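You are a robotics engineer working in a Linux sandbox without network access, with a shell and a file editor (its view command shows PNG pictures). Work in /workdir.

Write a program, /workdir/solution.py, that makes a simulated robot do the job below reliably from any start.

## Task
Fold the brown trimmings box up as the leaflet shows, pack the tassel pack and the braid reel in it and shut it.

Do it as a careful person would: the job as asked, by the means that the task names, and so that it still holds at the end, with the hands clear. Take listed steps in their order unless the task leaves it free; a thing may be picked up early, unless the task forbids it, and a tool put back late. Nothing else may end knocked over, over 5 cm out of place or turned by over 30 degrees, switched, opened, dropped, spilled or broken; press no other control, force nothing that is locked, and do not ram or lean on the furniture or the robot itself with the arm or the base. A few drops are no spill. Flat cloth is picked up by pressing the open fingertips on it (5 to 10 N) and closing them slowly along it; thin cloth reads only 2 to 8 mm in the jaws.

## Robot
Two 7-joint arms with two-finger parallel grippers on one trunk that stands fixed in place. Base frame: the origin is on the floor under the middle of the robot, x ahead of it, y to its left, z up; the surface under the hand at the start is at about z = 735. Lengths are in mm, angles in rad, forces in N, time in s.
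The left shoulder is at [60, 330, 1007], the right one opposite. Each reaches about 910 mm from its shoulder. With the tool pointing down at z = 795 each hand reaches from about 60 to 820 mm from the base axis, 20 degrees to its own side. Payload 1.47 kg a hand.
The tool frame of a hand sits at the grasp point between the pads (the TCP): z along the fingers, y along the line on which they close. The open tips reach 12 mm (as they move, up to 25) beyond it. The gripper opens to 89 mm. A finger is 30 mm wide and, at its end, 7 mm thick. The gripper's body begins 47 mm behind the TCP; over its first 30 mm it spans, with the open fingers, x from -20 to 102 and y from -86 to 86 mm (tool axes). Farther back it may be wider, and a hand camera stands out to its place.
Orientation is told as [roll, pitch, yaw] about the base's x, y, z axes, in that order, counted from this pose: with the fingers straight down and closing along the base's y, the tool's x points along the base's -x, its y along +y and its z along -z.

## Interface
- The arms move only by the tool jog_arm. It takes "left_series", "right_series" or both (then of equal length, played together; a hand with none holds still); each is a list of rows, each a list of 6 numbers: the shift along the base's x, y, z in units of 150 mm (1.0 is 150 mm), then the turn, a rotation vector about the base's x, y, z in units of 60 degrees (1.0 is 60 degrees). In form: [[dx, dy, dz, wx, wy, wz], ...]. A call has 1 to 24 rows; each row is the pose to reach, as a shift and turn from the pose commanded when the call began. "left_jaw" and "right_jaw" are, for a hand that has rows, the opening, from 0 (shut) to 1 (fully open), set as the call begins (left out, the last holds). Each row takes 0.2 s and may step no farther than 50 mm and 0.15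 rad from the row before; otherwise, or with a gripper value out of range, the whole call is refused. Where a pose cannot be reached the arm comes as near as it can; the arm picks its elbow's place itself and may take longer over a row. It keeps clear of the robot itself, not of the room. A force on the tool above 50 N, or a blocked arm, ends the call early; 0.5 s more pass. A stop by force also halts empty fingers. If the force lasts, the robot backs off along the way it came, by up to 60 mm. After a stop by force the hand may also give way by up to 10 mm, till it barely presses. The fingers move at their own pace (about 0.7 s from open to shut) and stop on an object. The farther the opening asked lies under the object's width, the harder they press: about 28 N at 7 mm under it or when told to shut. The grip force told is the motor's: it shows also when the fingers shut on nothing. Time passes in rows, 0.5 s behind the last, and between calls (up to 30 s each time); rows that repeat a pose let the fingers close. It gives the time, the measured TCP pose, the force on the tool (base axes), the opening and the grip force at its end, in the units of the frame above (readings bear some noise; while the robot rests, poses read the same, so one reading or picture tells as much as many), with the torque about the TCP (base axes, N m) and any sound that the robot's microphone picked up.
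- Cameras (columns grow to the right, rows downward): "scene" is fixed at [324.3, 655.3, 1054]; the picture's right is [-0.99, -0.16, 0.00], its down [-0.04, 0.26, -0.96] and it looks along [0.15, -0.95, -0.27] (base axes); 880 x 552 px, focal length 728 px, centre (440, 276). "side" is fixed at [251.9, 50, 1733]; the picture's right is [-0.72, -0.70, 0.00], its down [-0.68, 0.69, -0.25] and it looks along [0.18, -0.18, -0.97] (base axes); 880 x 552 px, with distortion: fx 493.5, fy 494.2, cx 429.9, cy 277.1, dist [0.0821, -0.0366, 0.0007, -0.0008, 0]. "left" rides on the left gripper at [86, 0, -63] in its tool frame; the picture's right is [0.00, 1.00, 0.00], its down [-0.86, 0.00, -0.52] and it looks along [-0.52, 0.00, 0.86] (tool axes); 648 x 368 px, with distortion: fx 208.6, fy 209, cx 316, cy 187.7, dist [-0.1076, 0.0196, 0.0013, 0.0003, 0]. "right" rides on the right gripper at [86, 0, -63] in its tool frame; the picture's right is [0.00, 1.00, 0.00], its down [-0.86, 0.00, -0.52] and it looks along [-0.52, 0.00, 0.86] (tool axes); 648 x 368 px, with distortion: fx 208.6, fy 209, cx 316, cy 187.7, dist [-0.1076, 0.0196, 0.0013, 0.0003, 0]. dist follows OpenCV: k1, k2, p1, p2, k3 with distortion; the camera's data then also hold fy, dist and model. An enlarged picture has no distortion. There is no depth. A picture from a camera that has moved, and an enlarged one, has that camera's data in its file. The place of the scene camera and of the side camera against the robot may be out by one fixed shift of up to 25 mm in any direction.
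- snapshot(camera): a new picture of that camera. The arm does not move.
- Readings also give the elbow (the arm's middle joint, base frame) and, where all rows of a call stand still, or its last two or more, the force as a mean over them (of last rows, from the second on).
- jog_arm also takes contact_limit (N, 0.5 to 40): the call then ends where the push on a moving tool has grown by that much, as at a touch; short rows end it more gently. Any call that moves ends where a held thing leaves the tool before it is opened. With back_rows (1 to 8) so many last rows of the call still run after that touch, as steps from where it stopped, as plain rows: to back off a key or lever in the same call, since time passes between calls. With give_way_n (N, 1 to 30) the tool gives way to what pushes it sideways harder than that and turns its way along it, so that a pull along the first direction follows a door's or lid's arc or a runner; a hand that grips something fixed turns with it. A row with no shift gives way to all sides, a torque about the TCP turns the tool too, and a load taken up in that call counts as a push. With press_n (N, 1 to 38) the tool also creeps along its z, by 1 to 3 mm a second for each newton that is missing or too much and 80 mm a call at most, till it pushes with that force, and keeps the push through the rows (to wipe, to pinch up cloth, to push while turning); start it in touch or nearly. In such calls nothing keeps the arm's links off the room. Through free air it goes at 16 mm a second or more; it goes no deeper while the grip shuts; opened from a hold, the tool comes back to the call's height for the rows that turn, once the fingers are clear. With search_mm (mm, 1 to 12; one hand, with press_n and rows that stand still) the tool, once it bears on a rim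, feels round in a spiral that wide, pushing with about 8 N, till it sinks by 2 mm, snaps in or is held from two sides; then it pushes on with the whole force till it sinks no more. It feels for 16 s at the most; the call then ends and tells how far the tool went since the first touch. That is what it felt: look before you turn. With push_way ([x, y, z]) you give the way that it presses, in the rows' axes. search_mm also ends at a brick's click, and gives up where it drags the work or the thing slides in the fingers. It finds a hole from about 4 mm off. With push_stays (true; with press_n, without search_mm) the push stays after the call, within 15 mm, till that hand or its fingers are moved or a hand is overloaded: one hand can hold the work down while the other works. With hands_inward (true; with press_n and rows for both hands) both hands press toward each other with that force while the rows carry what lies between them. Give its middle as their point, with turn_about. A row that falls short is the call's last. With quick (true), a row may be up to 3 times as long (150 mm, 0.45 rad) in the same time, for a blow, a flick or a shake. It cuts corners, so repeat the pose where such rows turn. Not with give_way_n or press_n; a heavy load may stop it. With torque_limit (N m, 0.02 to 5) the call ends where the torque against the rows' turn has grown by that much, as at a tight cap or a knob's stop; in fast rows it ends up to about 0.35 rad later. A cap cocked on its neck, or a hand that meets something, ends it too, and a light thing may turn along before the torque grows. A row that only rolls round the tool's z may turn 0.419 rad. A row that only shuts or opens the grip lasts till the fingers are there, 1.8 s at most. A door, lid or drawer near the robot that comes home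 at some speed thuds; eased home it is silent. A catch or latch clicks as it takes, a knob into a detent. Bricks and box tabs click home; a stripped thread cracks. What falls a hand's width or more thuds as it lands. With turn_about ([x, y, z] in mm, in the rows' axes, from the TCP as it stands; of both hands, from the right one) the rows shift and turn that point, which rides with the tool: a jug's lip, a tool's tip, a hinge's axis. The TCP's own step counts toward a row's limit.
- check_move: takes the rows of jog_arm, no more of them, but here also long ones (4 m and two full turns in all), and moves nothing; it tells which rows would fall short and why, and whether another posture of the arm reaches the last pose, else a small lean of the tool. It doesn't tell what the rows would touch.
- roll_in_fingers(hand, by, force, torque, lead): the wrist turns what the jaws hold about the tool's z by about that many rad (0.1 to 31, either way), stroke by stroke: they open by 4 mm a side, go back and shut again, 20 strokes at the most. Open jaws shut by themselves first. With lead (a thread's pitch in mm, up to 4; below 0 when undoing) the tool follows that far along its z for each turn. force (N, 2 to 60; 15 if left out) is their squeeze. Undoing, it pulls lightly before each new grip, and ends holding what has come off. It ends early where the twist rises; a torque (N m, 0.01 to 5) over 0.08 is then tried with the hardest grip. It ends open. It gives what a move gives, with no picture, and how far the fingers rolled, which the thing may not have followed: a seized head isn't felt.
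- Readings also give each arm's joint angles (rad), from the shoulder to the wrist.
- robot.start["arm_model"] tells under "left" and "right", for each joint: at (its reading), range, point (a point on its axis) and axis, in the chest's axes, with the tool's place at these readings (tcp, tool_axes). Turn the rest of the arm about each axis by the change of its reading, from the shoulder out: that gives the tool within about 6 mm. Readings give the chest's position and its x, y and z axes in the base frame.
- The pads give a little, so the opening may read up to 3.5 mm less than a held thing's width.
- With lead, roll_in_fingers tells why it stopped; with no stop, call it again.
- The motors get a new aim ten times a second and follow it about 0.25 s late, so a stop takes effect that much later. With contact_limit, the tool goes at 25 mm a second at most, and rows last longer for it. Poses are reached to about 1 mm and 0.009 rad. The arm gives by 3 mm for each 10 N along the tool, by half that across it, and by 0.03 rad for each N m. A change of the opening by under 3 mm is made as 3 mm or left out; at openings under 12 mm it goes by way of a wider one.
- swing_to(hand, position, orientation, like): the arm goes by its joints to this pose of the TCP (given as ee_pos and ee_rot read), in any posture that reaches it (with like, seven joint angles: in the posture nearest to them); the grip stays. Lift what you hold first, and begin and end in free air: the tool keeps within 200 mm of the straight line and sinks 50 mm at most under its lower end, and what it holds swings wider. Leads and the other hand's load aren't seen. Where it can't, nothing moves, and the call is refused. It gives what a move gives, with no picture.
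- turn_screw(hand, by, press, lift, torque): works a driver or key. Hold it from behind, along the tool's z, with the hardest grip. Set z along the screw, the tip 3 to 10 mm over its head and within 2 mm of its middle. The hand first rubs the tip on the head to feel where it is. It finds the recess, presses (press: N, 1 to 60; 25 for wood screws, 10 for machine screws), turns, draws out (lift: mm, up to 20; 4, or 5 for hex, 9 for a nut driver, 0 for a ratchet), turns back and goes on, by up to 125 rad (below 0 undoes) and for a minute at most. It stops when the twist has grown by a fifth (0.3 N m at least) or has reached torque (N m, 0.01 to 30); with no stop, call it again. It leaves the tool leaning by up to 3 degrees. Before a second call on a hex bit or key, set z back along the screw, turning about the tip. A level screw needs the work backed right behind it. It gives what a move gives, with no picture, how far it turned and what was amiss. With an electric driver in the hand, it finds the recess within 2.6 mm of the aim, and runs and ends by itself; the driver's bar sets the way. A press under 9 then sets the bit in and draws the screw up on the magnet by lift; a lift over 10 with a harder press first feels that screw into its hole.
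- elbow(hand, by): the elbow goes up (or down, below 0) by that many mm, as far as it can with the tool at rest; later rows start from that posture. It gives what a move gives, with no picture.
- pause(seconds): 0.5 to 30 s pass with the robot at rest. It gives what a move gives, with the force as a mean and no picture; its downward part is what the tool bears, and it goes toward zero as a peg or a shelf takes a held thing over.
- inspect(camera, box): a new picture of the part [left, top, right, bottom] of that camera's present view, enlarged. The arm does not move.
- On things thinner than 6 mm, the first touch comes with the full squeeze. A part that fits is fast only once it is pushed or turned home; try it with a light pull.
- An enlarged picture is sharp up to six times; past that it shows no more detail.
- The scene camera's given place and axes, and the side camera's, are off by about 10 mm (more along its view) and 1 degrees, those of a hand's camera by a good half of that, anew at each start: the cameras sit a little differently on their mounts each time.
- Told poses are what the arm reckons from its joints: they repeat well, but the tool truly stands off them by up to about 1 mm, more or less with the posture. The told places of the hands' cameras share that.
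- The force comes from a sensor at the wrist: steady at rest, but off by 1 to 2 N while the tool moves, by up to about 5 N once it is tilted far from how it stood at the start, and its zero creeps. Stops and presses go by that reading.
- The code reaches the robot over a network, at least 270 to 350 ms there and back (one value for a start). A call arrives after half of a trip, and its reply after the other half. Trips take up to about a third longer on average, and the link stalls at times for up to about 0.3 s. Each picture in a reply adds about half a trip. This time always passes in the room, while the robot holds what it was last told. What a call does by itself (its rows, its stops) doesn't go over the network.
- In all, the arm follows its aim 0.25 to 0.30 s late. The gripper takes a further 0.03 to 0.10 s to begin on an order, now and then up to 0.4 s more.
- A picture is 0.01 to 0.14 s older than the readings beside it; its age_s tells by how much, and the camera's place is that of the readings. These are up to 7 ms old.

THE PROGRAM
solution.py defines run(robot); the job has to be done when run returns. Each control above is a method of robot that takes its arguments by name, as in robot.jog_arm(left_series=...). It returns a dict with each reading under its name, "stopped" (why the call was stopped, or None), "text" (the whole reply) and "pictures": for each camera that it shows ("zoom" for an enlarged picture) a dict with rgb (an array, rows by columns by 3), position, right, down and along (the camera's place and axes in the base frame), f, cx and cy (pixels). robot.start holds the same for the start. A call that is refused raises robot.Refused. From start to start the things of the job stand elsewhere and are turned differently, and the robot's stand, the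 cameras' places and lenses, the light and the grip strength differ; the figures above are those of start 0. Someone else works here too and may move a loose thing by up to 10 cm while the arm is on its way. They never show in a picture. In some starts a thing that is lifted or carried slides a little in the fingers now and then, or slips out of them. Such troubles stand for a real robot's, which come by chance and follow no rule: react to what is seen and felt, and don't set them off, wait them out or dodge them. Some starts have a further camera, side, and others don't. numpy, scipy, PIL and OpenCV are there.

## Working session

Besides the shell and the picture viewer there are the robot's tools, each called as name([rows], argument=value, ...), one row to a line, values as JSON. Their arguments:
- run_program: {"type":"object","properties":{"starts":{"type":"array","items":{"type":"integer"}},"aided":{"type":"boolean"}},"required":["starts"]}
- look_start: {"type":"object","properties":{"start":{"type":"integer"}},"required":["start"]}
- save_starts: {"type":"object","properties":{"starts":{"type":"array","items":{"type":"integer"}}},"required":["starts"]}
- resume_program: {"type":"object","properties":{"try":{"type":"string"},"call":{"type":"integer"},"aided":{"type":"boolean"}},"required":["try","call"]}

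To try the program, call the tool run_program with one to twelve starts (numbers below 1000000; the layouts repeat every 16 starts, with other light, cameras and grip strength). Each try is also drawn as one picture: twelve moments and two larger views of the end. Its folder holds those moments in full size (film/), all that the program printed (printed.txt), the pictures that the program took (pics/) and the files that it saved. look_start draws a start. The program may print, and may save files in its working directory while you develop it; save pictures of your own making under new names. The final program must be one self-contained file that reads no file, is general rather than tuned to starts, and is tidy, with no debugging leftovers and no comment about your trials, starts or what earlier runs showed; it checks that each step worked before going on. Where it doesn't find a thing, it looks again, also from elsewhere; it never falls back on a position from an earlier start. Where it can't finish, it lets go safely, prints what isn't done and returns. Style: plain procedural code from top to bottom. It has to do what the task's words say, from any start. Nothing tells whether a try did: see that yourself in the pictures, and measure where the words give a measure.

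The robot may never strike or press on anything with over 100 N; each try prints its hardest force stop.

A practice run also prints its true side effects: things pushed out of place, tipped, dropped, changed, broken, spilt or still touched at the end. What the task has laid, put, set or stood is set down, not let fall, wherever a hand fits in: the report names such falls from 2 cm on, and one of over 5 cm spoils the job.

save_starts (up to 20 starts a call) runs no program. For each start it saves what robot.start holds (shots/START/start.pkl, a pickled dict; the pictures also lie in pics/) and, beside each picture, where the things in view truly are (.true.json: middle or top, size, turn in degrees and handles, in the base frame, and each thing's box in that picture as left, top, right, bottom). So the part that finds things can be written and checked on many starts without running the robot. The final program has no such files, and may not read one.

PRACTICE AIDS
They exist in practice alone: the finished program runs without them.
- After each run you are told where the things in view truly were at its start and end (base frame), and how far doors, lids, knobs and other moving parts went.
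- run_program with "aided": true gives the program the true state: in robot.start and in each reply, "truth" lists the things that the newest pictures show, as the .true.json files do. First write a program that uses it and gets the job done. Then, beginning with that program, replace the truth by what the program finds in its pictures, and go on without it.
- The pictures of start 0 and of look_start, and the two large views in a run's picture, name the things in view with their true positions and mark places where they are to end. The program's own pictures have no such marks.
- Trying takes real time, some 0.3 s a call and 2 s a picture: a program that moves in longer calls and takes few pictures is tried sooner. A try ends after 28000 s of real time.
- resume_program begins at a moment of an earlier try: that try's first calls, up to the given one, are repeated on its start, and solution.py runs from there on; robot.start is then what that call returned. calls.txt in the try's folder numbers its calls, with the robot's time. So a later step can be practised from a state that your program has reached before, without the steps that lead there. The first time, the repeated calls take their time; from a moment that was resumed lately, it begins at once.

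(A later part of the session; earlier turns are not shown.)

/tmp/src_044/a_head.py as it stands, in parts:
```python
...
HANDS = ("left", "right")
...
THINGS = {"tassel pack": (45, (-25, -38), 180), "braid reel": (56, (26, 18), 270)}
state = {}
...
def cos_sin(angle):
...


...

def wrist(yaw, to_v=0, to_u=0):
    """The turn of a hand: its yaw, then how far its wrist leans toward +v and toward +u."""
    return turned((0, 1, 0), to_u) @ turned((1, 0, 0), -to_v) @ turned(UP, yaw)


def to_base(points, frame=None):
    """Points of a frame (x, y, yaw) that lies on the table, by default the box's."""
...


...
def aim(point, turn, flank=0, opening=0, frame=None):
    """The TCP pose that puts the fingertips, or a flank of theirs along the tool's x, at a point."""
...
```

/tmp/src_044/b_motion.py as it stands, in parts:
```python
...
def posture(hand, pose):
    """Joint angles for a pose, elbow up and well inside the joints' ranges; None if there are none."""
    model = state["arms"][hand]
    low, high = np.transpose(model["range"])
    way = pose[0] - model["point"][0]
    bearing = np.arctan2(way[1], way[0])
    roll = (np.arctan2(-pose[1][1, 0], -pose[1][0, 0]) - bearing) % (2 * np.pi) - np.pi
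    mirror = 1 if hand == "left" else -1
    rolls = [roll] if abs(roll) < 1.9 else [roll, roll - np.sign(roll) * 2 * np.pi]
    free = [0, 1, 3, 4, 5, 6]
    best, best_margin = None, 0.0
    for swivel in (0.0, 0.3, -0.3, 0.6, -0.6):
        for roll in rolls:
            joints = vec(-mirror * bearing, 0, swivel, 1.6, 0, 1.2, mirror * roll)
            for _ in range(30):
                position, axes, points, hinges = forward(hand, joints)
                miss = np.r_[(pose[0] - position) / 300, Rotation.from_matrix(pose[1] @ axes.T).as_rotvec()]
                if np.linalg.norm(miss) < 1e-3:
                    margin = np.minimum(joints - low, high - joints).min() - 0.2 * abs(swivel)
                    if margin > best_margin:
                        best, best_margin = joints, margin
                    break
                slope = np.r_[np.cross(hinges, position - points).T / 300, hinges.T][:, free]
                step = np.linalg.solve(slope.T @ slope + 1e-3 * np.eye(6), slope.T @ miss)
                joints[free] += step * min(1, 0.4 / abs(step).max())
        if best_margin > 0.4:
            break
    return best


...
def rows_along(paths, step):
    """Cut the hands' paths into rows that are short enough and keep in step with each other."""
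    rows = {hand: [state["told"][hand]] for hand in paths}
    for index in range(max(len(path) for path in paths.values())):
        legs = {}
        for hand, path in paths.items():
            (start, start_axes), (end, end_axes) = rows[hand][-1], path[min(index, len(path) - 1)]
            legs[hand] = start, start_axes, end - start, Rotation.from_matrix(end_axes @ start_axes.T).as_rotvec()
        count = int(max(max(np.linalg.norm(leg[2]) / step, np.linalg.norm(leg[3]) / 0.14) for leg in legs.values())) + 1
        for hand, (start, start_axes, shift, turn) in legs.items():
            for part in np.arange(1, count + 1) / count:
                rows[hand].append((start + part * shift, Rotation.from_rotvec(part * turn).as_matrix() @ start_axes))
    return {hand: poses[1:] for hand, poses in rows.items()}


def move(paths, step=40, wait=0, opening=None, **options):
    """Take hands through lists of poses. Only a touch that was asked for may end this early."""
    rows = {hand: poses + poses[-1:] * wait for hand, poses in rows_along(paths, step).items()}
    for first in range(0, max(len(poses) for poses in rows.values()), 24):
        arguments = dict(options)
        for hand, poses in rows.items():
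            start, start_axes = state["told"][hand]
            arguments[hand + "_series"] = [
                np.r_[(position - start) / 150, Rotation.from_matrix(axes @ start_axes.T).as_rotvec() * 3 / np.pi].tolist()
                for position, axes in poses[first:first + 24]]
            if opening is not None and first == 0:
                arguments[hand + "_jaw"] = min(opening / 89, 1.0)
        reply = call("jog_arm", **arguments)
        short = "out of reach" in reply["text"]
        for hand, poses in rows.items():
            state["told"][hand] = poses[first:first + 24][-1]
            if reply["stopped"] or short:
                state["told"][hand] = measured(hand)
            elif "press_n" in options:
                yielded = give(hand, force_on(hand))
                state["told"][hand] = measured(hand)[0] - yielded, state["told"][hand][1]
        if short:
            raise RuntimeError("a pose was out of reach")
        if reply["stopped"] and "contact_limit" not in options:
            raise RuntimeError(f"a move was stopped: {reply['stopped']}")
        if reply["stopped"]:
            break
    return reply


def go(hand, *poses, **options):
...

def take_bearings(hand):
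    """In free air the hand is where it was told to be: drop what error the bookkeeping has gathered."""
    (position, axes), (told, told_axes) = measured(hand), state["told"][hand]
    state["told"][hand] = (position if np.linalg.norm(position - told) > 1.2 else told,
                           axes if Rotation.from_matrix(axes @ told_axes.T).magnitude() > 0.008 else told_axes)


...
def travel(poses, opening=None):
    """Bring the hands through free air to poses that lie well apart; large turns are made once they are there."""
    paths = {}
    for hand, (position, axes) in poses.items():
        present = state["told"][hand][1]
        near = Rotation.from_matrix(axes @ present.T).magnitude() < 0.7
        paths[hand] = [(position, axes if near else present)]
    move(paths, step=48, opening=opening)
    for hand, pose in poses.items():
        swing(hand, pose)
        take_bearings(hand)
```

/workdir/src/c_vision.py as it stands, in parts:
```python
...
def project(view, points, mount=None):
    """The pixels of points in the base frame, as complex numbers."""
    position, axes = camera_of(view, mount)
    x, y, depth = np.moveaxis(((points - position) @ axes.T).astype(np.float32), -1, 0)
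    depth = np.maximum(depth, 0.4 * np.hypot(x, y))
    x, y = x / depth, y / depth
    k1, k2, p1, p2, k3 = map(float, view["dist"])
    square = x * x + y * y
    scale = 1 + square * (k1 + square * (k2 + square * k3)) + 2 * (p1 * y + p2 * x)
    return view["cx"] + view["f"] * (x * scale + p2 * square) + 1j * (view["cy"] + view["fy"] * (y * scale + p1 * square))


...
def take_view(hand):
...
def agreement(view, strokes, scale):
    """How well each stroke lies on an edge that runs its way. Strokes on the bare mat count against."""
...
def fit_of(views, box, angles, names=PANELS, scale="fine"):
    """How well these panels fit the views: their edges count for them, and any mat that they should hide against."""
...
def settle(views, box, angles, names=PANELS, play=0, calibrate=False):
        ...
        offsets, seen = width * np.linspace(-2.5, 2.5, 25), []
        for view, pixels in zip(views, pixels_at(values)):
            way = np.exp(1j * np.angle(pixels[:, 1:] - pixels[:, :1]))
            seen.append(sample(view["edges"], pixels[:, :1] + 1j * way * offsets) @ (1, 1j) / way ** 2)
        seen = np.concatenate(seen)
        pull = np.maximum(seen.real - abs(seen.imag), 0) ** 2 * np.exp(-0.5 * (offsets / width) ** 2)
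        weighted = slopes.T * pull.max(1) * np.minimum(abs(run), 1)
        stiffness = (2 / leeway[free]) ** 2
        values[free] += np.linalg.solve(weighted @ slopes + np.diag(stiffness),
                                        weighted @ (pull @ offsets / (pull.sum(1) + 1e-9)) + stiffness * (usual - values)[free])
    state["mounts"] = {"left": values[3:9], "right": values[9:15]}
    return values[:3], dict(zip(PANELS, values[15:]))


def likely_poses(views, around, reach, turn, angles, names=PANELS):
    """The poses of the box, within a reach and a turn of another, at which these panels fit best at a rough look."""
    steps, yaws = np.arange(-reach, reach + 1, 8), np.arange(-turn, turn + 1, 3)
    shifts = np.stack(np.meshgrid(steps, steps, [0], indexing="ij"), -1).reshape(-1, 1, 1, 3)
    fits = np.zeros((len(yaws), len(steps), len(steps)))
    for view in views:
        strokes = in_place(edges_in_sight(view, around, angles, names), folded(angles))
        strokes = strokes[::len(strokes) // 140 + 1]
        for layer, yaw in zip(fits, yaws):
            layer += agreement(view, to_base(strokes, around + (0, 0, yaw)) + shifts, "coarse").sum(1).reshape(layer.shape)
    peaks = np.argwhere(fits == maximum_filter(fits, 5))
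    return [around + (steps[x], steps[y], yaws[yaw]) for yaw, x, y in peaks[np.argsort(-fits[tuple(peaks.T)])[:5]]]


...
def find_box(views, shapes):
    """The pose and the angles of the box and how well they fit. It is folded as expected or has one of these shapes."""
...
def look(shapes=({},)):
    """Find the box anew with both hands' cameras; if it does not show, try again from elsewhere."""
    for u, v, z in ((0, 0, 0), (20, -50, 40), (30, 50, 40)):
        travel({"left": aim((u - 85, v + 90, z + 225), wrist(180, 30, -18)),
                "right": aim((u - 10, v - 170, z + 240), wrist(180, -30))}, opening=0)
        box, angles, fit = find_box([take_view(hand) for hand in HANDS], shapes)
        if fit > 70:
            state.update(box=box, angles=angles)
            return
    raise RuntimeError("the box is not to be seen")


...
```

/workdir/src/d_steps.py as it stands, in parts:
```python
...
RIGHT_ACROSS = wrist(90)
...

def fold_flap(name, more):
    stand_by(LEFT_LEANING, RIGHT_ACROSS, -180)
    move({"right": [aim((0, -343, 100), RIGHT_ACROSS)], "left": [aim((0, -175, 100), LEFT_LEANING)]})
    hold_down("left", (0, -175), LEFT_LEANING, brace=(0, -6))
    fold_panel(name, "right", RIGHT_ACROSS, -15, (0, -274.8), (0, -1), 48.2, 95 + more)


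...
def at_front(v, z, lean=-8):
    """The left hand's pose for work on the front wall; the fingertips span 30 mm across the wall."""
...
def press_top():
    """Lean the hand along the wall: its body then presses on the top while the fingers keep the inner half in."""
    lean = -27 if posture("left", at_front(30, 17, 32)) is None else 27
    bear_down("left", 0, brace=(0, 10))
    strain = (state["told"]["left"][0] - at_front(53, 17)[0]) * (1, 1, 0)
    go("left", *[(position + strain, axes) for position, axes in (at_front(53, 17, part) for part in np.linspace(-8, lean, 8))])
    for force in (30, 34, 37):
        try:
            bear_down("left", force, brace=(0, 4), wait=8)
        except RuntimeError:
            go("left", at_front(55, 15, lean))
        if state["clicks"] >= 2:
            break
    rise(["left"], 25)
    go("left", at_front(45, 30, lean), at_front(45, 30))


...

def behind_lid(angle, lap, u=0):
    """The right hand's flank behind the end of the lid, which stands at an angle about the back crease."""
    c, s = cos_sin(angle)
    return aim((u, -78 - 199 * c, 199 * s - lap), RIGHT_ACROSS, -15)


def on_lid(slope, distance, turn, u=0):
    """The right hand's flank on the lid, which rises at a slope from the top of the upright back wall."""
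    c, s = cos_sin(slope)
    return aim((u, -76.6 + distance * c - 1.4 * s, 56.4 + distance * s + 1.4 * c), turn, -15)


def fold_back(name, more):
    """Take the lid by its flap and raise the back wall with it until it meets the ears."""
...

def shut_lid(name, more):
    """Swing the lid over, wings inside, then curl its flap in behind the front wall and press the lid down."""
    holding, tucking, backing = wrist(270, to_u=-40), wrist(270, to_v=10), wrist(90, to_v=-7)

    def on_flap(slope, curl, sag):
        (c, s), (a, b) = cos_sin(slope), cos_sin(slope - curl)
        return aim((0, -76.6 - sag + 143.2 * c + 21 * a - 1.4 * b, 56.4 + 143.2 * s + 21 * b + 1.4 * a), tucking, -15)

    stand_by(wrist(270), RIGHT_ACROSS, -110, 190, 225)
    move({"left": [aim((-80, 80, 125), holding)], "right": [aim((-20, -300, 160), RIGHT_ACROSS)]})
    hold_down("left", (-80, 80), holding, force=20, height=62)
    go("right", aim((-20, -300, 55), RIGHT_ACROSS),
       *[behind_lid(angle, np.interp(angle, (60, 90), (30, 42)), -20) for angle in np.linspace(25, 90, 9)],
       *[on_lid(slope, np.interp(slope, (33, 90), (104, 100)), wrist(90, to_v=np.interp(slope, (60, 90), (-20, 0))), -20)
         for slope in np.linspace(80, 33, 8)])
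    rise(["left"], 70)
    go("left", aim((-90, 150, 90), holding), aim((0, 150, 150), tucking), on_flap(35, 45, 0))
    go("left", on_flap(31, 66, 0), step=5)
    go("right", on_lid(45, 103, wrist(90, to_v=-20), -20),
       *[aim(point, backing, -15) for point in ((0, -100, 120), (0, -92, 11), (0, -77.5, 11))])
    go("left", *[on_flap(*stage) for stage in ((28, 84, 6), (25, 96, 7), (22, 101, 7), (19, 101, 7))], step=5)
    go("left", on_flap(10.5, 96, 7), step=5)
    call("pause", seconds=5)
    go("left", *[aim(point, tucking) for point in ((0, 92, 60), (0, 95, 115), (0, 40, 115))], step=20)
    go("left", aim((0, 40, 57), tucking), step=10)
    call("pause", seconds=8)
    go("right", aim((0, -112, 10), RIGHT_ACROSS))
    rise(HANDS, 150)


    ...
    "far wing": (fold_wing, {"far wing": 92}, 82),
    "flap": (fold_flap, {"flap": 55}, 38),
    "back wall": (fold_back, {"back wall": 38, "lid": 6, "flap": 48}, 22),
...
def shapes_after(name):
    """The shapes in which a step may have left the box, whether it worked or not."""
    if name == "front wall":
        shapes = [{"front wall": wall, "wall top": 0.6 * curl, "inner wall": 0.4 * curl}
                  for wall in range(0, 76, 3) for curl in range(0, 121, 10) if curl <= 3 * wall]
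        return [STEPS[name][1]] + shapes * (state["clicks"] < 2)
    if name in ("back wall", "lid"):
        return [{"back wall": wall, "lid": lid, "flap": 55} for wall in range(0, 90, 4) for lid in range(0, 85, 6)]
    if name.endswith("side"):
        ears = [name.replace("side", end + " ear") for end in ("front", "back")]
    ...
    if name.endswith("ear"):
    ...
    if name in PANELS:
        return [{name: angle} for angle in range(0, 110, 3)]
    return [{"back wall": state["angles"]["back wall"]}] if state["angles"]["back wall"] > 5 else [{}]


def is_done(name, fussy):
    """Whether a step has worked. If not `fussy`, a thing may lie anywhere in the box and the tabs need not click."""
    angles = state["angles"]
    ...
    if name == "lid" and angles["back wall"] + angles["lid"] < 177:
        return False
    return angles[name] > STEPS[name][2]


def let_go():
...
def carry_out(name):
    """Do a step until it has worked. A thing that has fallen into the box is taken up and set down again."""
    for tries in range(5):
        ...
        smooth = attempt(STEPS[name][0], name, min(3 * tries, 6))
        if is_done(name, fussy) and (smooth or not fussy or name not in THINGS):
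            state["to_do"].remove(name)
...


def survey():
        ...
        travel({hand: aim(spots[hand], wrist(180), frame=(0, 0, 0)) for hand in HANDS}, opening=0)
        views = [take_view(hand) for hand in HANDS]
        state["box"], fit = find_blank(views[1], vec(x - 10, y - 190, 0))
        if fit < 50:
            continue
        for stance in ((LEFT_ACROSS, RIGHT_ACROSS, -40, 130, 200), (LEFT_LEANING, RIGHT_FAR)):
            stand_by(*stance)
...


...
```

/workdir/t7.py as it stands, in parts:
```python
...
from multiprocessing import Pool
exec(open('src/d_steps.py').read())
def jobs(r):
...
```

```bash
cd /workdir && python3 - <<'E'
def sub(p,*pairs):
    s=open(p).read()
    for a,b in pairs:
        assert s.count(a)==1,(p,a)
        s=s.replace(a,b)
    open(p,'w').write(s)
sub('src/c_vision.py',
('''        box, angles, fit = find_box([take_view(hand) for hand in HANDS], shapes)
        if fit > 70:
            state.update(box=box, angles=angles)
''','''        views = [take_view(hand) for hand in HANDS]
        box, angles, fit = find_box(views, shapes)
        if fit > 70:
            state.update(box=box, angles=angles, views=views)
'''),
('''    return view["cx"] + view["f"] * (x * scale + p2 * square) + 1j * (view["cy"] + view["fy"] * (y * scale + p1 * square))
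''','''    x, y = x * scale + p2 * square, y * scale + p1 * square
    return view["cx"] + view["f"] * x + 1j * (view["cy"] + view["fy"] * y)
'''),
('''        values[free] += np.linalg.solve(weighted @ slopes + np.diag(stiffness),
                                        weighted @ (pull @ offsets / (pull.sum(1) + 1e-9)) + stiffness * (usual - values)[free])
''','''        load = weighted @ (pull @ offsets / (pull.sum(1) + 1e-9)) + stiffness * (usual - values)[free]
        values[free] += np.linalg.solve(weighted @ slopes + np.diag(stiffness), load)
'''),
('''            layer += agreement(view, to_base(strokes, around + (0, 0, yaw)) + shifts, "coarse").sum(1).reshape(layer.shape)
''','''            moved = to_base(strokes, around + (0, 0, yaw)) + shifts
            layer += agreement(view, moved, "coarse").sum(1).reshape(layer.shape)
'''))
sub('src/b_motion.py',
('''                np.r_[(position - start) / 150, Rotation.from_matrix(axes @ start_axes.T).as_rotvec() * 3 / np.pi].tolist()
''','''                np.r_[(position - start) / 150, turn_between(start_axes, axes) * 3 / np.pi].tolist()
'''),
('Rotation.from_matrix(pose[1] @ axes.T).as_rotvec()','turn_between(axes, pose[1])'),
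('Rotation.from_matrix(end_axes @ start_axes.T).as_rotvec()','turn_between(start_axes, end_axes)'),
('Rotation.from_matrix(axes @ told_axes.T).magnitude()','np.linalg.norm(turn_between(told_axes, axes))'),
('Rotation.from_matrix(axes @ present.T).magnitude()','np.linalg.norm(turn_between(present, axes))'))
sub('src/a_head.py',('''def wrist(''','''def turn_between(start, end):
    """The rotation vector, in radians, that takes one set of axes to another."""
    return Rotation.from_matrix(end @ start.T).as_rotvec()


def wrist('''))
sub('src/d_steps.py',
('''    go("left", *[(position + strain, axes) for position, axes in (at_front(53, 17, part) for part in np.linspace(-8, lean, 8))])
''','''    leaning = [at_front(53, 17, part) for part in np.linspace(-8, lean, 8)]
    go("left", *[(position + strain, axes) for position, axes in leaning])
'''),
('''       *[on_lid(slope, np.interp(slope, (33, 90), (104, 100)), wrist(90, to_v=np.interp(slope, (60, 90), (-20, 0))), -20)
         for slope in np.linspace(80, 33, 8)])''','''       *[on_lid(slope) for slope in np.linspace(80, 33, 8)])'''),
('''behind_lid(angle, np.interp(angle, (60, 90), (30, 42)), -20)''','behind_lid(angle)'),
('''    go("right", on_lid(45, 103, wrist(90, to_v=-20), -20),
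       *[aim''','''    go("right", on_lid(45), *[aim'''),
('''def behind_lid(angle, lap, u=0):
    """The right hand's flank behind the end of the lid, which stands at an angle about the back crease."""
    c, s = cos_sin(angle)
    return aim((u, -78 - 199 * c, 199 * s - lap), RIGHT_ACROSS, -15)


def on_lid(slope, distance, turn, u=0):
    """The right hand's flank on the lid, which rises at a slope from the top of the upright back wall."""
    c, s = cos_sin(slope)
    return aim((u, -76.6 + distance * c - 1.4 * s, 56.4 + distance * s + 1.4 * c), turn, -15)


''',''),
('''def shut_lid(name''','''def behind_lid(angle):
    """The right hand's flank behind the end of the lid, which stands at an angle about the back crease."""
    c, s = cos_sin(angle)
    lap = np.interp(angle, (60, 90), (30, 42))
    return aim((-20, -78 - 199 * c, 199 * s - lap), RIGHT_ACROSS, -15)


def on_lid(slope):
    """The right hand's flank on the lid, which rises at a slope from the top of the upright back wall."""
    c, s = cos_sin(slope)
    distance, lean = np.interp(slope, (33, 90), (104, 100)), np.interp(slope, (60, 90), (-20, 0))
    return aim((-20, -76.6 + distance * c - 1.4 * s, 56.4 + distance * s + 1.4 * c), wrist(90, to_v=lean), -15)


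def shut_lid(name'''),
('''def fold_flap(name, more):
''','''def fold_flap(name, more):
    """From above, a flap that lies flat looks much like one that is half up; at first it is taken to lie flat."""
    if more < 6:
        state["angles"][name] = 0
'''),
('{"flap": 55}, 38)','{"flap": 55}, 45)'),
('for angle in range(0, 110, 3)]','for angle in range(0, 103, 3)]'),
('''        return False
    return angles[name] >''','''        return False
    if name.endswith("ear") and fussy and fit_of(state["views"], state["box"], angles, [name]) < 11:
        return False
    return angles[name] >'''),
('''"""Whether a step has worked. If not `fussy`, a thing may lie anywhere in the box and the tabs need not click."""''',
 '''"""Whether a step has worked. If `fussy`, a thing has to lie at its place, an ear to show clearly, a tab to click."""'''),
('''"""Do a step until it has worked. A thing that has fallen into the box is taken up and set down again."""''',
 '''"""Do a step until it has worked. After any trouble an ear is swept again and a thing is set down again."""
    repeatable = name in THINGS or name.endswith("ear")'''),
('(smooth or not fussy or name not in THINGS)','(smooth or not fussy or not repeatable)'))
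E
sh build.sh dev_log.py dev_shadow.py; awk 'length>120{print FILENAME": "FNR": "length}' src/[abcd]_*.py
```

```text
src/d_steps.py: 502: 121
src/d_steps.py: 588: 124
```

run_program(starts=[126,119,123,116,117,118,120,121,122,124], aided=false)

```text
start 126: the program ran to its end; ended at 895 s after 384 calls; force stops 0; side effects: none; picture: runs/045_start126/film.png
truly, at the start (base frame, mm): brown trimmings box middle [532.0, -237.0, 736.0], turned -179.0 degrees; tassel pack middle [514.0, 132.0, 752.0], turned -14.0 degrees; brown trimmings box inside top [532.0, -239.0, 738.0], turned -179.0 degrees; braid reel middle [482.0, 43.0, 752.0], turned -30.0 degrees; brown trimmings box back wall middle [534.0, -341.0, 736.0], turned to -0.0 degrees (shut 90.0, open 0.0); brown trimmings box right back ear middle [415.0, -341.0, 736.0], turned to 0.0 degrees (shut 90.0, open 0.0); brown trimmings box lid middle [535.0, -440.0, 736.0], turned to 0.0 degrees (shut 90.0, open 0.0); brown trimmings box right side middle [413.0, -239.0, 736.0], turned to -0.0 degrees (shut 90.0, open 0.0); brown trimmings box left back ear middle [653.0, -338.0, 736.0], turned to 0.0 degrees (shut 90.0, open 0.0); brown trimmings box right lid wing middle [427.0, -445.0, 736.0], turned to 0.0 degrees (shut 90.0, open 0.0); brown trimmings box left side middle [651.0, -235.0, 736.0], turned to -0.0 degrees (shut 90.0, open 0.0); trimmings board middle [499.0, 90.0, 739.0], turned -20.0 degrees; brown trimmings box left lid wing middle [643.0, -442.0, 736.0], turned to 0.0 degrees (shut 90.0, open 0.0); brown trimmings box front wall middle [531.0, -133.0, 736.0], turned to -0.0 degrees (shut 90.0, open 0.0); brown trimmings box right front ear middle [412.0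, -136.0, 736.0], turned to -0.0 degrees (shut 90.0, open 0.0); brown trimmings box lid flap middle [536.0, -535.0, 736.0], turned to 0.0 degrees (shut 90.0, open 0.0)
truly, at the end (base frame, mm): brown trimmings box middle [515.0, -131.0, 736.0], turned -180.0 degrees; tassel pack middle [493.0, -169.0, 746.0], turned 0.0 degrees; brown trimmings box inside top [515.0, -133.0, 738.0], turned -180.0 degrees; braid reel middle [542.0, -108.0, 746.0], turned 1.0 degrees; brown trimmings box wall top middle [515.0, -57.0, 792.0], turned to 84.9 degrees (shut 90.0, open 0.0); brown trimmings box right front ear middle [452.0, -58.0, 764.0], turned to 89.6 degrees (shut 90.0, open 0.0); brown trimmings box front wall middle [515.0, -54.0, 764.0], turned to 89.5 degrees (shut 90.0, open 0.0); brown trimmings box inner wall middle [515.0, -61.0, 765.0], turned to 94.3 degrees (shut 90.0, open 0.0); brown trimmings box lid flap middle [515.0, -66.0, 764.0], turned to 85.7 degrees (shut 90.0, open 0.0); brown trimmings box right lid wing middle [429.0, -136.0, 768.0], turned to 90.9 degrees (shut 90.0, open 0.0); brown trimmings box lid middle [515.0, -138.0, 789.0], turned to 94.1 degrees (shut 90.0, open 0.0); brown trimmings box right side middle [424.0, -131.0, 764.0], turned to 89.6 degrees (shut 90.0, open 0.0); brown trimmings box back wall middle [516.0, -209.0, 764.0], turned to 87.8 degrees (shut 90.0, open 0.0); brown trimmings box right back ear middle [453.0, -205.0, 764.0], turned to 89.5 degrees (shut 90.0, open 0.0); brown trimmings box left front ear middle [577.0, -57.0, 764.0], turned to 89.6 degrees (shut 90.0, open 0.0); brown trimmings box left back ear middle [578.0, -204.0, 764.0], turned to 89.5 degrees (shut 90.0, open 0.0)
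truly, parts that move: brown trimmings box back wall turns from 90 (shut) to 0 (open) degrees: -0 at the start, -0.2 to 90.4 on the way, 87.8 at the end; brown trimmings box right back ear turns from 90 (shut) to 0 (open) degrees: 0 at the start, -32.4 to 134.1 on the way, 89.5 at the end; brown trimmings box lid turns from 90 (shut) to 0 (open) degrees: 0 at the start, -0.5 to 94.1 on the way, 94.1 at the end; brown trimmings box right side turns from 90 (shut) to 0 (open) degrees: -0 at the start, -0 to 147.9 on the way, 89.6 at the end; brown trimmings box left back ear turns from 90 (shut) to 0 (open) degrees: 0 at the start, -38.8 to 134.8 on the way, 89.5 at the end; brown trimmings box right lid wing turns from 90 (shut) to 0 (open) degrees: 0 at the start, 0 to 158 on the way, 90.9 at the end; brown trimmings box left side turns from 90 (shut) to 0 (open) degrees: -0 at the start, -0 to 149.6 on the way, 88.9 at the end; brown trimmings box left lid wing turns from 90 (shut) to 0 (open) degrees: 0 at the start, 0 to 155.6 on the way, 91 at the end

start 119: the program ran to its end; ended at 772 s after 314 calls; force stops 0; side effects: none; picture: runs/045_start119/film.png
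truly, at the start (base frame, mm): brown trimmings box middle [475.0, -208.0, 736.0], turned -169.0 degrees; tassel pack middle [471.0, 204.0, 752.0], turned -91.0 degrees; brown trimmings box inside top [475.0, -209.0, 738.0], turned -169.0 degrees; braid reel middle [377.0, 216.0, 752.0], turned -107.0 degrees; trimmings board middle [426.0, 210.0, 739.0], turned -97.0 degrees; brown trimmings box inner wall middle [445.0, -45.0, 736.0], turned to -0.0 degrees (shut 90.0, open 0.0); brown trimmings box right side middle [358.0, -229.0, 736.0], turned to -0.0 degrees (shut 90.0, open 0.0); brown trimmings box right back ear middle [377.0, -330.0, 736.0], turned to 0.0 degrees (shut 90.0, open 0.0); brown trimmings box wall top middle [450.0, -75.0, 736.0], turned to -0.0 degrees (shut 90.0, open 0.0); brown trimmings box back wall middle [494.0, -310.0, 736.0], turned to -0.0 degrees (shut 90.0, open 0.0); brown trimmings box right front ear middle [339.0, -129.0, 736.0], turned to -0.0 degrees (shut 90.0, open 0.0); brown trimmings box front wall middle [456.0, -105.0, 736.0], turned to -0.0 degrees (shut 90.0, open 0.0); brown trimmings box left front ear middle [573.0, -85.0, 736.0], turned to -0.0 degrees (shut 90.0, open 0.0); brown trimmings box right lid wing middle [406.0, -431.0, 736.0], turned to 0.0 degrees (shut 90.0, open 0.0); brown trimmings box lid middle [512.0, -407.0, 736.0], turned to 0.0 degrees (shut 90.0, open 0.0); brown trimmings box left side middle [592.0, -186.0, 736.0], turned to -0.0 degrees (shut 90.0, open 0.0)
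truly, at the end (base frame, mm): brown trimmings box middle [474.0, -113.0, 736.0], turned -179.0 degrees; tassel pack middle [450.0, -150.0, 746.0], turned -179.0 degrees; brown trimmings box inside top [474.0, -115.0, 738.0], turned -179.0 degrees; braid reel middle [499.0, -86.0, 746.0], turned -16.0 degrees; brown trimmings box wall top middle [473.0, -40.0, 792.0], turned to 84.6 degrees (shut 90.0, open 0.0); brown trimmings box right front ear middle [410.0, -41.0, 764.0], turned to 89.6 degrees (shut 90.0, open 0.0); brown trimmings box right lid wing middle [388.0, -119.0, 769.0], turned to 92.1 degrees (shut 90.0, open 0.0); brown trimmings box front wall middle [473.0, -36.0, 764.0], turned to 89.5 degrees (shut 90.0, open 0.0); brown trimmings box inner wall middle [473.0, -43.0, 765.0], turned to 94.6 degrees (shut 90.0, open 0.0); brown trimmings box lid flap middle [473.0, -48.0, 765.0], turned to 86.1 degrees (shut 90.0, open 0.0); brown trimmings box lid middle [474.0, -120.0, 790.0], turned to 93.7 degrees (shut 90.0, open 0.0); brown trimmings box right side middle [383.0, -115.0, 764.0], turned to 89.5 degrees (shut 90.0, open 0.0); brown trimmings box back wall middle [476.0, -191.0, 764.0], turned to 87.8 degrees (shut 90.0, open 0.0); brown trimmings box right back ear middle [413.0, -188.0, 764.0], turned to 89.7 degrees (shut 90.0, open 0.0); brown trimmings box left front ear middle [535.0, -38.0, 764.0], turned to 89.6 degrees (shut 90.0, open 0.0); brown trimmings box left back ear middle [538.0, -185.0, 764.0], turned to 89.7 degrees (shut 90.0, open 0.0)
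truly, parts that move: brown trimmings box inner wall turns from 90 (shut) to 0 (open) degrees: -0 at the start, -0 to 109.7 on the way, 94.6 at the end; brown trimmings box right side turns from 90 (shut) to 0 (open) degrees: -0 at the start, -0 to 147.4 on the way, 89.5 at the end; brown trimmings box right back ear turns from 90 (shut) to 0 (open) degrees: 0 at the start, -30.1 to 136 on the way, 89.7 at the end; brown trimmings box wall top turns from 90 (shut) to 0 (open) degrees: -0 at the start, -0 to 96.4 on the way, 84.6 at the end; brown trimmings box back wall turns from 90 (shut) to 0 (open) degrees: -0 at the start, -0.1 to 90.4 on the way, 87.8 at the end; brown trimmings box right front ear turns from 90 (shut) to 0 (open) degrees: -0 at the start, -30.1 to 142.4 on the way, 89.6 at the end; brown trimmings box front wall turns from 90 (shut) to 0 (open) degrees: -0 at the start, -0 to 90.8 on the way, 89.5 at the end; brown trimmings box left front ear turns from 90 (shut) to 0 (open) degrees: -0 at the start, -27.9 to 142.6 on the way, 89.6 at the end

start 123: the program ran to its end; ended at 800 s after 330 calls; force stops 0; side effects: none; picture: runs/045_start123/film.png
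truly, at the start (base frame, mm): brown trimmings box middle [377.0, -192.0, 736.0], turned 167.0 degrees; tassel pack middle [440.0, 131.0, 752.0], turned 135.0 degrees; brown trimmings box inside top [376.0, -193.0, 738.0], turned 167.0 degrees; braid reel middle [514.0, 191.0, 752.0], turned 119.0 degrees; trimmings board middle [476.0, 159.0, 739.0], turned 129.0 degrees; brown trimmings box inner wall middle [414.0, -30.0, 736.0], turned to -0.0 degrees (shut 90.0, open 0.0); brown trimmings box wall top middle [408.0, -60.0, 736.0], turned to -0.0 degrees (shut 90.0, open 0.0); brown trimmings box front wall middle [400.0, -90.0, 736.0], turned to -0.0 degrees (shut 90.0, open 0.0); brown trimmings box left side middle [493.0, -219.0, 736.0], turned to -0.0 degrees (shut 90.0, open 0.0); brown trimmings box back wall middle [353.0, -293.0, 736.0], turned to -0.0 degrees (shut 90.0, open 0.0); brown trimmings box left back ear middle [469.0, -319.0, 736.0], turned to 0.0 degrees (shut 90.0, open 0.0); brown trimmings box right front ear middle [284.0, -65.0, 736.0], turned to -0.0 degrees (shut 90.0, open 0.0); brown trimmings box left front ear middle [516.0, -119.0, 736.0], turned to -0.0 degrees (shut 90.0, open 0.0); brown trimmings box right side middle [261.0, -164.0, 736.0], turned to -0.0 degrees (shut 90.0, open 0.0); brown trimmings box right back ear middle [237.0, -264.0, 736.0], turned to 0.0 degrees (shut 90.0, open 0.0); brown trimmings box lid middle [330.0, -389.0, 736.0], turned to -0.0 degrees (shut 90.0, open 0.0)
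truly, at the end (base frame, mm): brown trimmings box middle [417.0, -166.0, 736.0], turned 180.0 degrees; tassel pack middle [392.0, -205.0, 746.0], turned 180.0 degrees; brown trimmings box inside top [417.0, -168.0, 738.0], turned 180.0 degrees; braid reel middle [444.0, -144.0, 746.0], turned -151.0 degrees; brown trimmings box wall top middle [418.0, -93.0, 792.0], turned to 85.0 degrees (shut 90.0, open 0.0); brown trimmings box right front ear middle [355.0, -93.0, 764.0], turned to 89.6 degrees (shut 90.0, open 0.0); brown trimmings box right lid wing middle [331.0, -170.0, 769.0], turned to 92.4 degrees (shut 90.0, open 0.0); brown trimmings box front wall middle [418.0, -89.0, 764.0], turned to 89.5 degrees (shut 90.0, open 0.0); brown trimmings box inner wall middle [418.0, -97.0, 765.0], turned to 94.2 degrees (shut 90.0, open 0.0); brown trimmings box lid flap middle [418.0, -101.0, 765.0], turned to 86.2 degrees (shut 90.0, open 0.0); brown trimmings box lid middle [417.0, -173.0, 790.0], turned to 93.6 degrees (shut 90.0, open 0.0); brown trimmings box right side middle [326.0, -166.0, 764.0], turned to 89.5 degrees (shut 90.0, open 0.0); brown trimmings box back wall middle [417.0, -244.0, 764.0], turned to 87.8 degrees (shut 90.0, open 0.0); brown trimmings box right back ear middle [355.0, -240.0, 764.0], turned to 89.5 degrees (shut 90.0, open 0.0); brown trimmings box left back ear middle [480.0, -240.0, 764.0], turned to 89.6 degrees (shut 90.0, open 0.0); brown trimmings box left front ear middle [480.0, -93.0, 764.0], turned to 89.6 degrees (shut 90.0, open 0.0)
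truly, parts that move: brown trimmings box inner wall turns from 90 (shut) to 0 (open) degrees: -0 at the start, -0 to 109.4 on the way, 94.2 at the end; brown trimmings box wall top turns from 90 (shut) to 0 (open) degrees: -0 at the start, -0 to 96.5 on the way, 85 at the end; brown trimmings box front wall turns from 90 (shut) to 0 (open) degrees: -0 at the start, -0 to 90.5 on the way, 89.5 at the end; brown trimmings box left side turns from 90 (shut) to 0 (open) degrees: -0 at the start, -0 to 148.5 on the way, 88.9 at the end; brown trimmings box back wall turns from 90 (shut) to 0 (open) degrees: -0 at the start, -0.1 to 90.4 on the way, 87.8 at the end; brown trimmings box left back ear turns from 90 (shut) to 0 (open) degrees: 0 at the start, -34.6 to 137.3 on the way, 89.6 at the end; brown trimmings box right front ear turns from 90 (shut) to 0 (open) degrees: -0 at the start, -32.1 to 142.7 on the way, 89.6 at the end; brown trimmings box left front ear turns from 90 (shut) to 0 (open) degrees: -0 at the start, -34.7 to 146.2 on the way, 89.6 at the end

start 116: the program ran to its end; ended at 748 s after 315 calls; force stops 0; side effects: none; picture: runs/045_start116/film.png
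truly, at the start (base frame, mm): brown trimmings box middle [386.0, -117.0, 736.0], turned -167.0 degrees; tassel pack middle [429.0, 203.0, 752.0], turned -153.0 degrees; brown trimmings box inside top [386.0, -119.0, 738.0], turned -167.0 degrees; braid reel middle [394.0, 291.0, 752.0], turned -169.0 degrees; brown trimmings box left side middle [502.0, -90.0, 736.0], turned to -0.0 degrees (shut 90.0, open 0.0); brown trimmings box left back ear middle [525.0, -190.0, 736.0], turned to 0.0 degrees (shut 90.0, open 0.0); brown trimmings box back wall middle [410.0, -218.0, 736.0], turned to -0.0 degrees (shut 90.0, open 0.0); brown trimmings box left front ear middle [478.0, 10.0, 736.0], turned to -0.0 degrees (shut 90.0, open 0.0); brown trimmings box front wall middle [362.0, -15.0, 736.0], turned to -0.0 degrees (shut 90.0, open 0.0); brown trimmings box wall top middle [355.0, 15.0, 736.0], turned to -0.0 degrees (shut 90.0, open 0.0); trimmings board middle [412.0, 245.0, 739.0], turned -159.0 degrees; brown trimmings box right side middle [270.0, -144.0, 736.0], turned to -0.0 degrees (shut 90.0, open 0.0); brown trimmings box inner wall middle [348.0, 44.0, 736.0], turned to -0.0 degrees (shut 90.0, open 0.0); brown trimmings box left lid wing middle [538.0, -293.0, 736.0], turned to 0.0 degrees (shut 90.0, open 0.0); brown trimmings box lid middle [432.0, -315.0, 736.0], turned to 0.0 degrees (shut 90.0, open 0.0); brown trimmings box right back ear middle [294.0, -244.0, 736.0], turned to 0.0 degrees (shut 90.0, open 0.0)
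truly, at the end (base frame, mm): brown trimmings box middle [419.0, -112.0, 736.0], turned -179.0 degrees; tassel pack middle [396.0, -151.0, 746.0], turned -179.0 degrees; brown trimmings box inside top [419.0, -114.0, 738.0], turned -179.0 degrees; braid reel middle [445.0, -89.0, 746.0], turned -78.0 degrees; brown trimmings box wall top middle [418.0, -39.0, 792.0], turned to 84.9 degrees (shut 90.0, open 0.0); brown trimmings box right front ear middle [356.0, -39.0, 764.0], turned to 89.6 degrees (shut 90.0, open 0.0); brown trimmings box right lid wing middle [333.0, -117.0, 769.0], turned to 92.0 degrees (shut 90.0, open 0.0); brown trimmings box front wall middle [418.0, -35.0, 764.0], turned to 89.5 degrees (shut 90.0, open 0.0); brown trimmings box inner wall middle [418.0, -42.0, 765.0], turned to 94.3 degrees (shut 90.0, open 0.0); brown trimmings box lid flap middle [418.0, -47.0, 765.0], turned to 86.2 degrees (shut 90.0, open 0.0); brown trimmings box lid middle [419.0, -119.0, 790.0], turned to 93.7 degrees (shut 90.0, open 0.0); brown trimmings box right side middle [327.0, -113.0, 764.0], turned to 89.5 degrees (shut 90.0, open 0.0); brown trimmings box back wall middle [420.0, -190.0, 764.0], turned to 87.8 degrees (shut 90.0, open 0.0); brown trimmings box right back ear middle [358.0, -186.0, 764.0], turned to 89.5 degrees (shut 90.0, open 0.0); brown trimmings box left back ear middle [482.0, -185.0, 764.0], turned to 89.5 degrees (shut 90.0, open 0.0); brown trimmings box left front ear middle [481.0, -38.0, 764.0], turned to 89.6 degrees (shut 90.0, open 0.0)
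truly, parts that move: brown trimmings box left side turns from 90 (shut) to 0 (open) degrees: -0 at the start, -0 to 149 on the way, 88.9 at the end; brown trimmings box left back ear turns from 90 (shut) to 0 (open) degrees: 0 at the start, -36.6 to 134.7 on the way, 89.5 at the end; brown trimmings box back wall turns from 90 (shut) to 0 (open) degrees: -0 at the start, -0.1 to 90.4 on the way, 87.8 at the end; brown trimmings box left front ear turns from 90 (shut) to 0 (open) degrees: -0 at the start, -36.6 to 142.6 on the way, 89.6 at the end; brown trimmings box front wall turns from 90 (shut) to 0 (open) degrees: -0 at the start, -0 to 90.6 on the way, 89.5 at the end; brown trimmings box wall top turns from 90 (shut) to 0 (open) degrees: -0 at the start, -0 to 95.9 on the way, 84.9 at the end; brown trimmings box right side turns from 90 (shut) to 0 (open) degrees: -0 at the start, -0 to 148.2 on the way, 89.5 at the end; brown trimmings box inner wall turns from 90 (shut) to 0 (open) degrees: -0 at the start, -0 to 107.6 on the way, 94.3 at the end

start 117: the program ran to its end; ended at 778 s after 324 calls; force stops 0; side effects: none; picture: runs/045_start117/film.png
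truly, at the start (base frame, mm): brown trimmings box middle [334.0, -139.0, 736.0], turned -165.0 degrees; tassel pack middle [401.0, 252.0, 752.0], turned -19.0 degrees; brown trimmings box inside top [334.0, -140.0, 738.0], turned -165.0 degrees; braid reel middle [360.0, 166.0, 752.0], turned -35.0 degrees; brown trimmings box left lid wing middle [492.0, -310.0, 736.0], turned to 0.0 degrees (shut 90.0, open 0.0); box folding leaflet middle [725.0, -187.0, 868.0], turned -85.0 degrees; brown trimmings box left back ear middle [475.0, -207.0, 736.0], turned to 0.0 degrees (shut 90.0, open 0.0); brown trimmings box lid middle [387.0, -335.0, 736.0], turned to 0.0 degrees (shut 90.0, open 0.0); brown trimmings box lid flap middle [411.0, -426.0, 736.0], turned to 0.0 degrees (shut 90.0, open 0.0); brown trimmings box back wall middle [361.0, -239.0, 736.0], turned to -0.0 degrees (shut 90.0, open 0.0); brown trimmings box left side middle [449.0, -108.0, 736.0], turned to -0.0 degrees (shut 90.0, open 0.0); trimmings board middle [382.0, 212.0, 739.0], turned -25.0 degrees; brown trimmings box right lid wing middle [283.0, -366.0, 736.0], turned to 0.0 degrees (shut 90.0, open 0.0); brown trimmings box right back ear middle [246.0, -269.0, 736.0], turned to 0.0 degrees (shut 90.0, open 0.0); brown trimmings box inner wall middle [291.0, 21.0, 736.0], turned to -0.0 degrees (shut 90.0, open 0.0); brown trimmings box left front ear middle [422.0, -9.0, 736.0], turned to -0.0 degrees (shut 90.0, open 0.0)
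truly, at the end (base frame, mm): brown trimmings box middle [387.0, -145.0, 736.0], turned -179.0 degrees; tassel pack middle [362.0, -183.0, 746.0], turned 0.0 degrees; brown trimmings box inside top [387.0, -147.0, 738.0], turned -179.0 degrees; braid reel middle [414.0, -122.0, 746.0], turned 55.0 degrees; brown trimmings box wall top middle [386.0, -72.0, 792.0], turned to 85.6 degrees (shut 90.0, open 0.0); brown trimmings box right front ear middle [324.0, -72.0, 764.0], turned to 89.6 degrees (shut 90.0, open 0.0); brown trimmings box right lid wing middle [301.0, -150.0, 769.0], turned to 92.4 degrees (shut 90.0, open 0.0); brown trimmings box front wall middle [386.0, -68.0, 764.0], turned to 89.5 degrees (shut 90.0, open 0.0); brown trimmings box lid flap middle [386.0, -80.0, 766.0], turned to 86.5 degrees (shut 90.0, open 0.0); brown trimmings box inner wall middle [386.0, -75.0, 765.0], turned to 93.6 degrees (shut 90.0, open 0.0); brown trimmings box lid middle [387.0, -152.0, 790.0], turned to 93.3 degrees (shut 90.0, open 0.0); brown trimmings box right side middle [295.0, -146.0, 764.0], turned to 89.5 degrees (shut 90.0, open 0.0); brown trimmings box back wall middle [388.0, -223.0, 764.0], turned to 87.8 degrees (shut 90.0, open 0.0); brown trimmings box right back ear middle [325.0, -219.0, 764.0], turned to 89.5 degrees (shut 90.0, open 0.0); brown trimmings box left back ear middle [450.0, -218.0, 764.0], turned to 89.5 degrees (shut 90.0, open 0.0); brown trimmings box left front ear middle [449.0, -71.0, 764.0], turned to 89.6 degrees (shut 90.0, open 0.0)
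truly, parts that move: brown trimmings box left lid wing turns from 90 (shut) to 0 (open) degrees: 0 at the start, 0 to 156.6 on the way, 91.6 at the end; brown trimmings box left back ear turns from 90 (shut) to 0 (open) degrees: 0 at the start, -35.4 to 139.4 on the way, 89.5 at the end; brown trimmings box lid turns from 90 (shut) to 0 (open) degrees: 0 at the start, -0.5 to 93.3 on the way, 93.3 at the end; brown trimmings box lid flap turns from 90 (shut) to 0 (open) degrees: 0 at the start, 0 to 103.3 on the way, 86.5 at the end; brown trimmings box back wall turns from 90 (shut) to 0 (open) degrees: -0 at the start, -0.1 to 90.4 on the way, 87.8 at the end; brown trimmings box left side turns from 90 (shut) to 0 (open) degrees: -0 at the start, -0 to 148.7 on the way, 89 at the end; brown trimmings box right lid wing turns from 90 (shut) to 0 (open) degrees: 0 at the start, 0 to 158 on the way, 92.4 at the end; brown trimmings box right back ear turns from 90 (shut) to 0 (open) degrees: 0 at the start, -38.5 to 138.6 on the way, 89.5 at the end

start 118: the program ran to its end; ended at 772 s after 317 calls; force stops 0; side effects: none; picture: runs/045_start118/film.png
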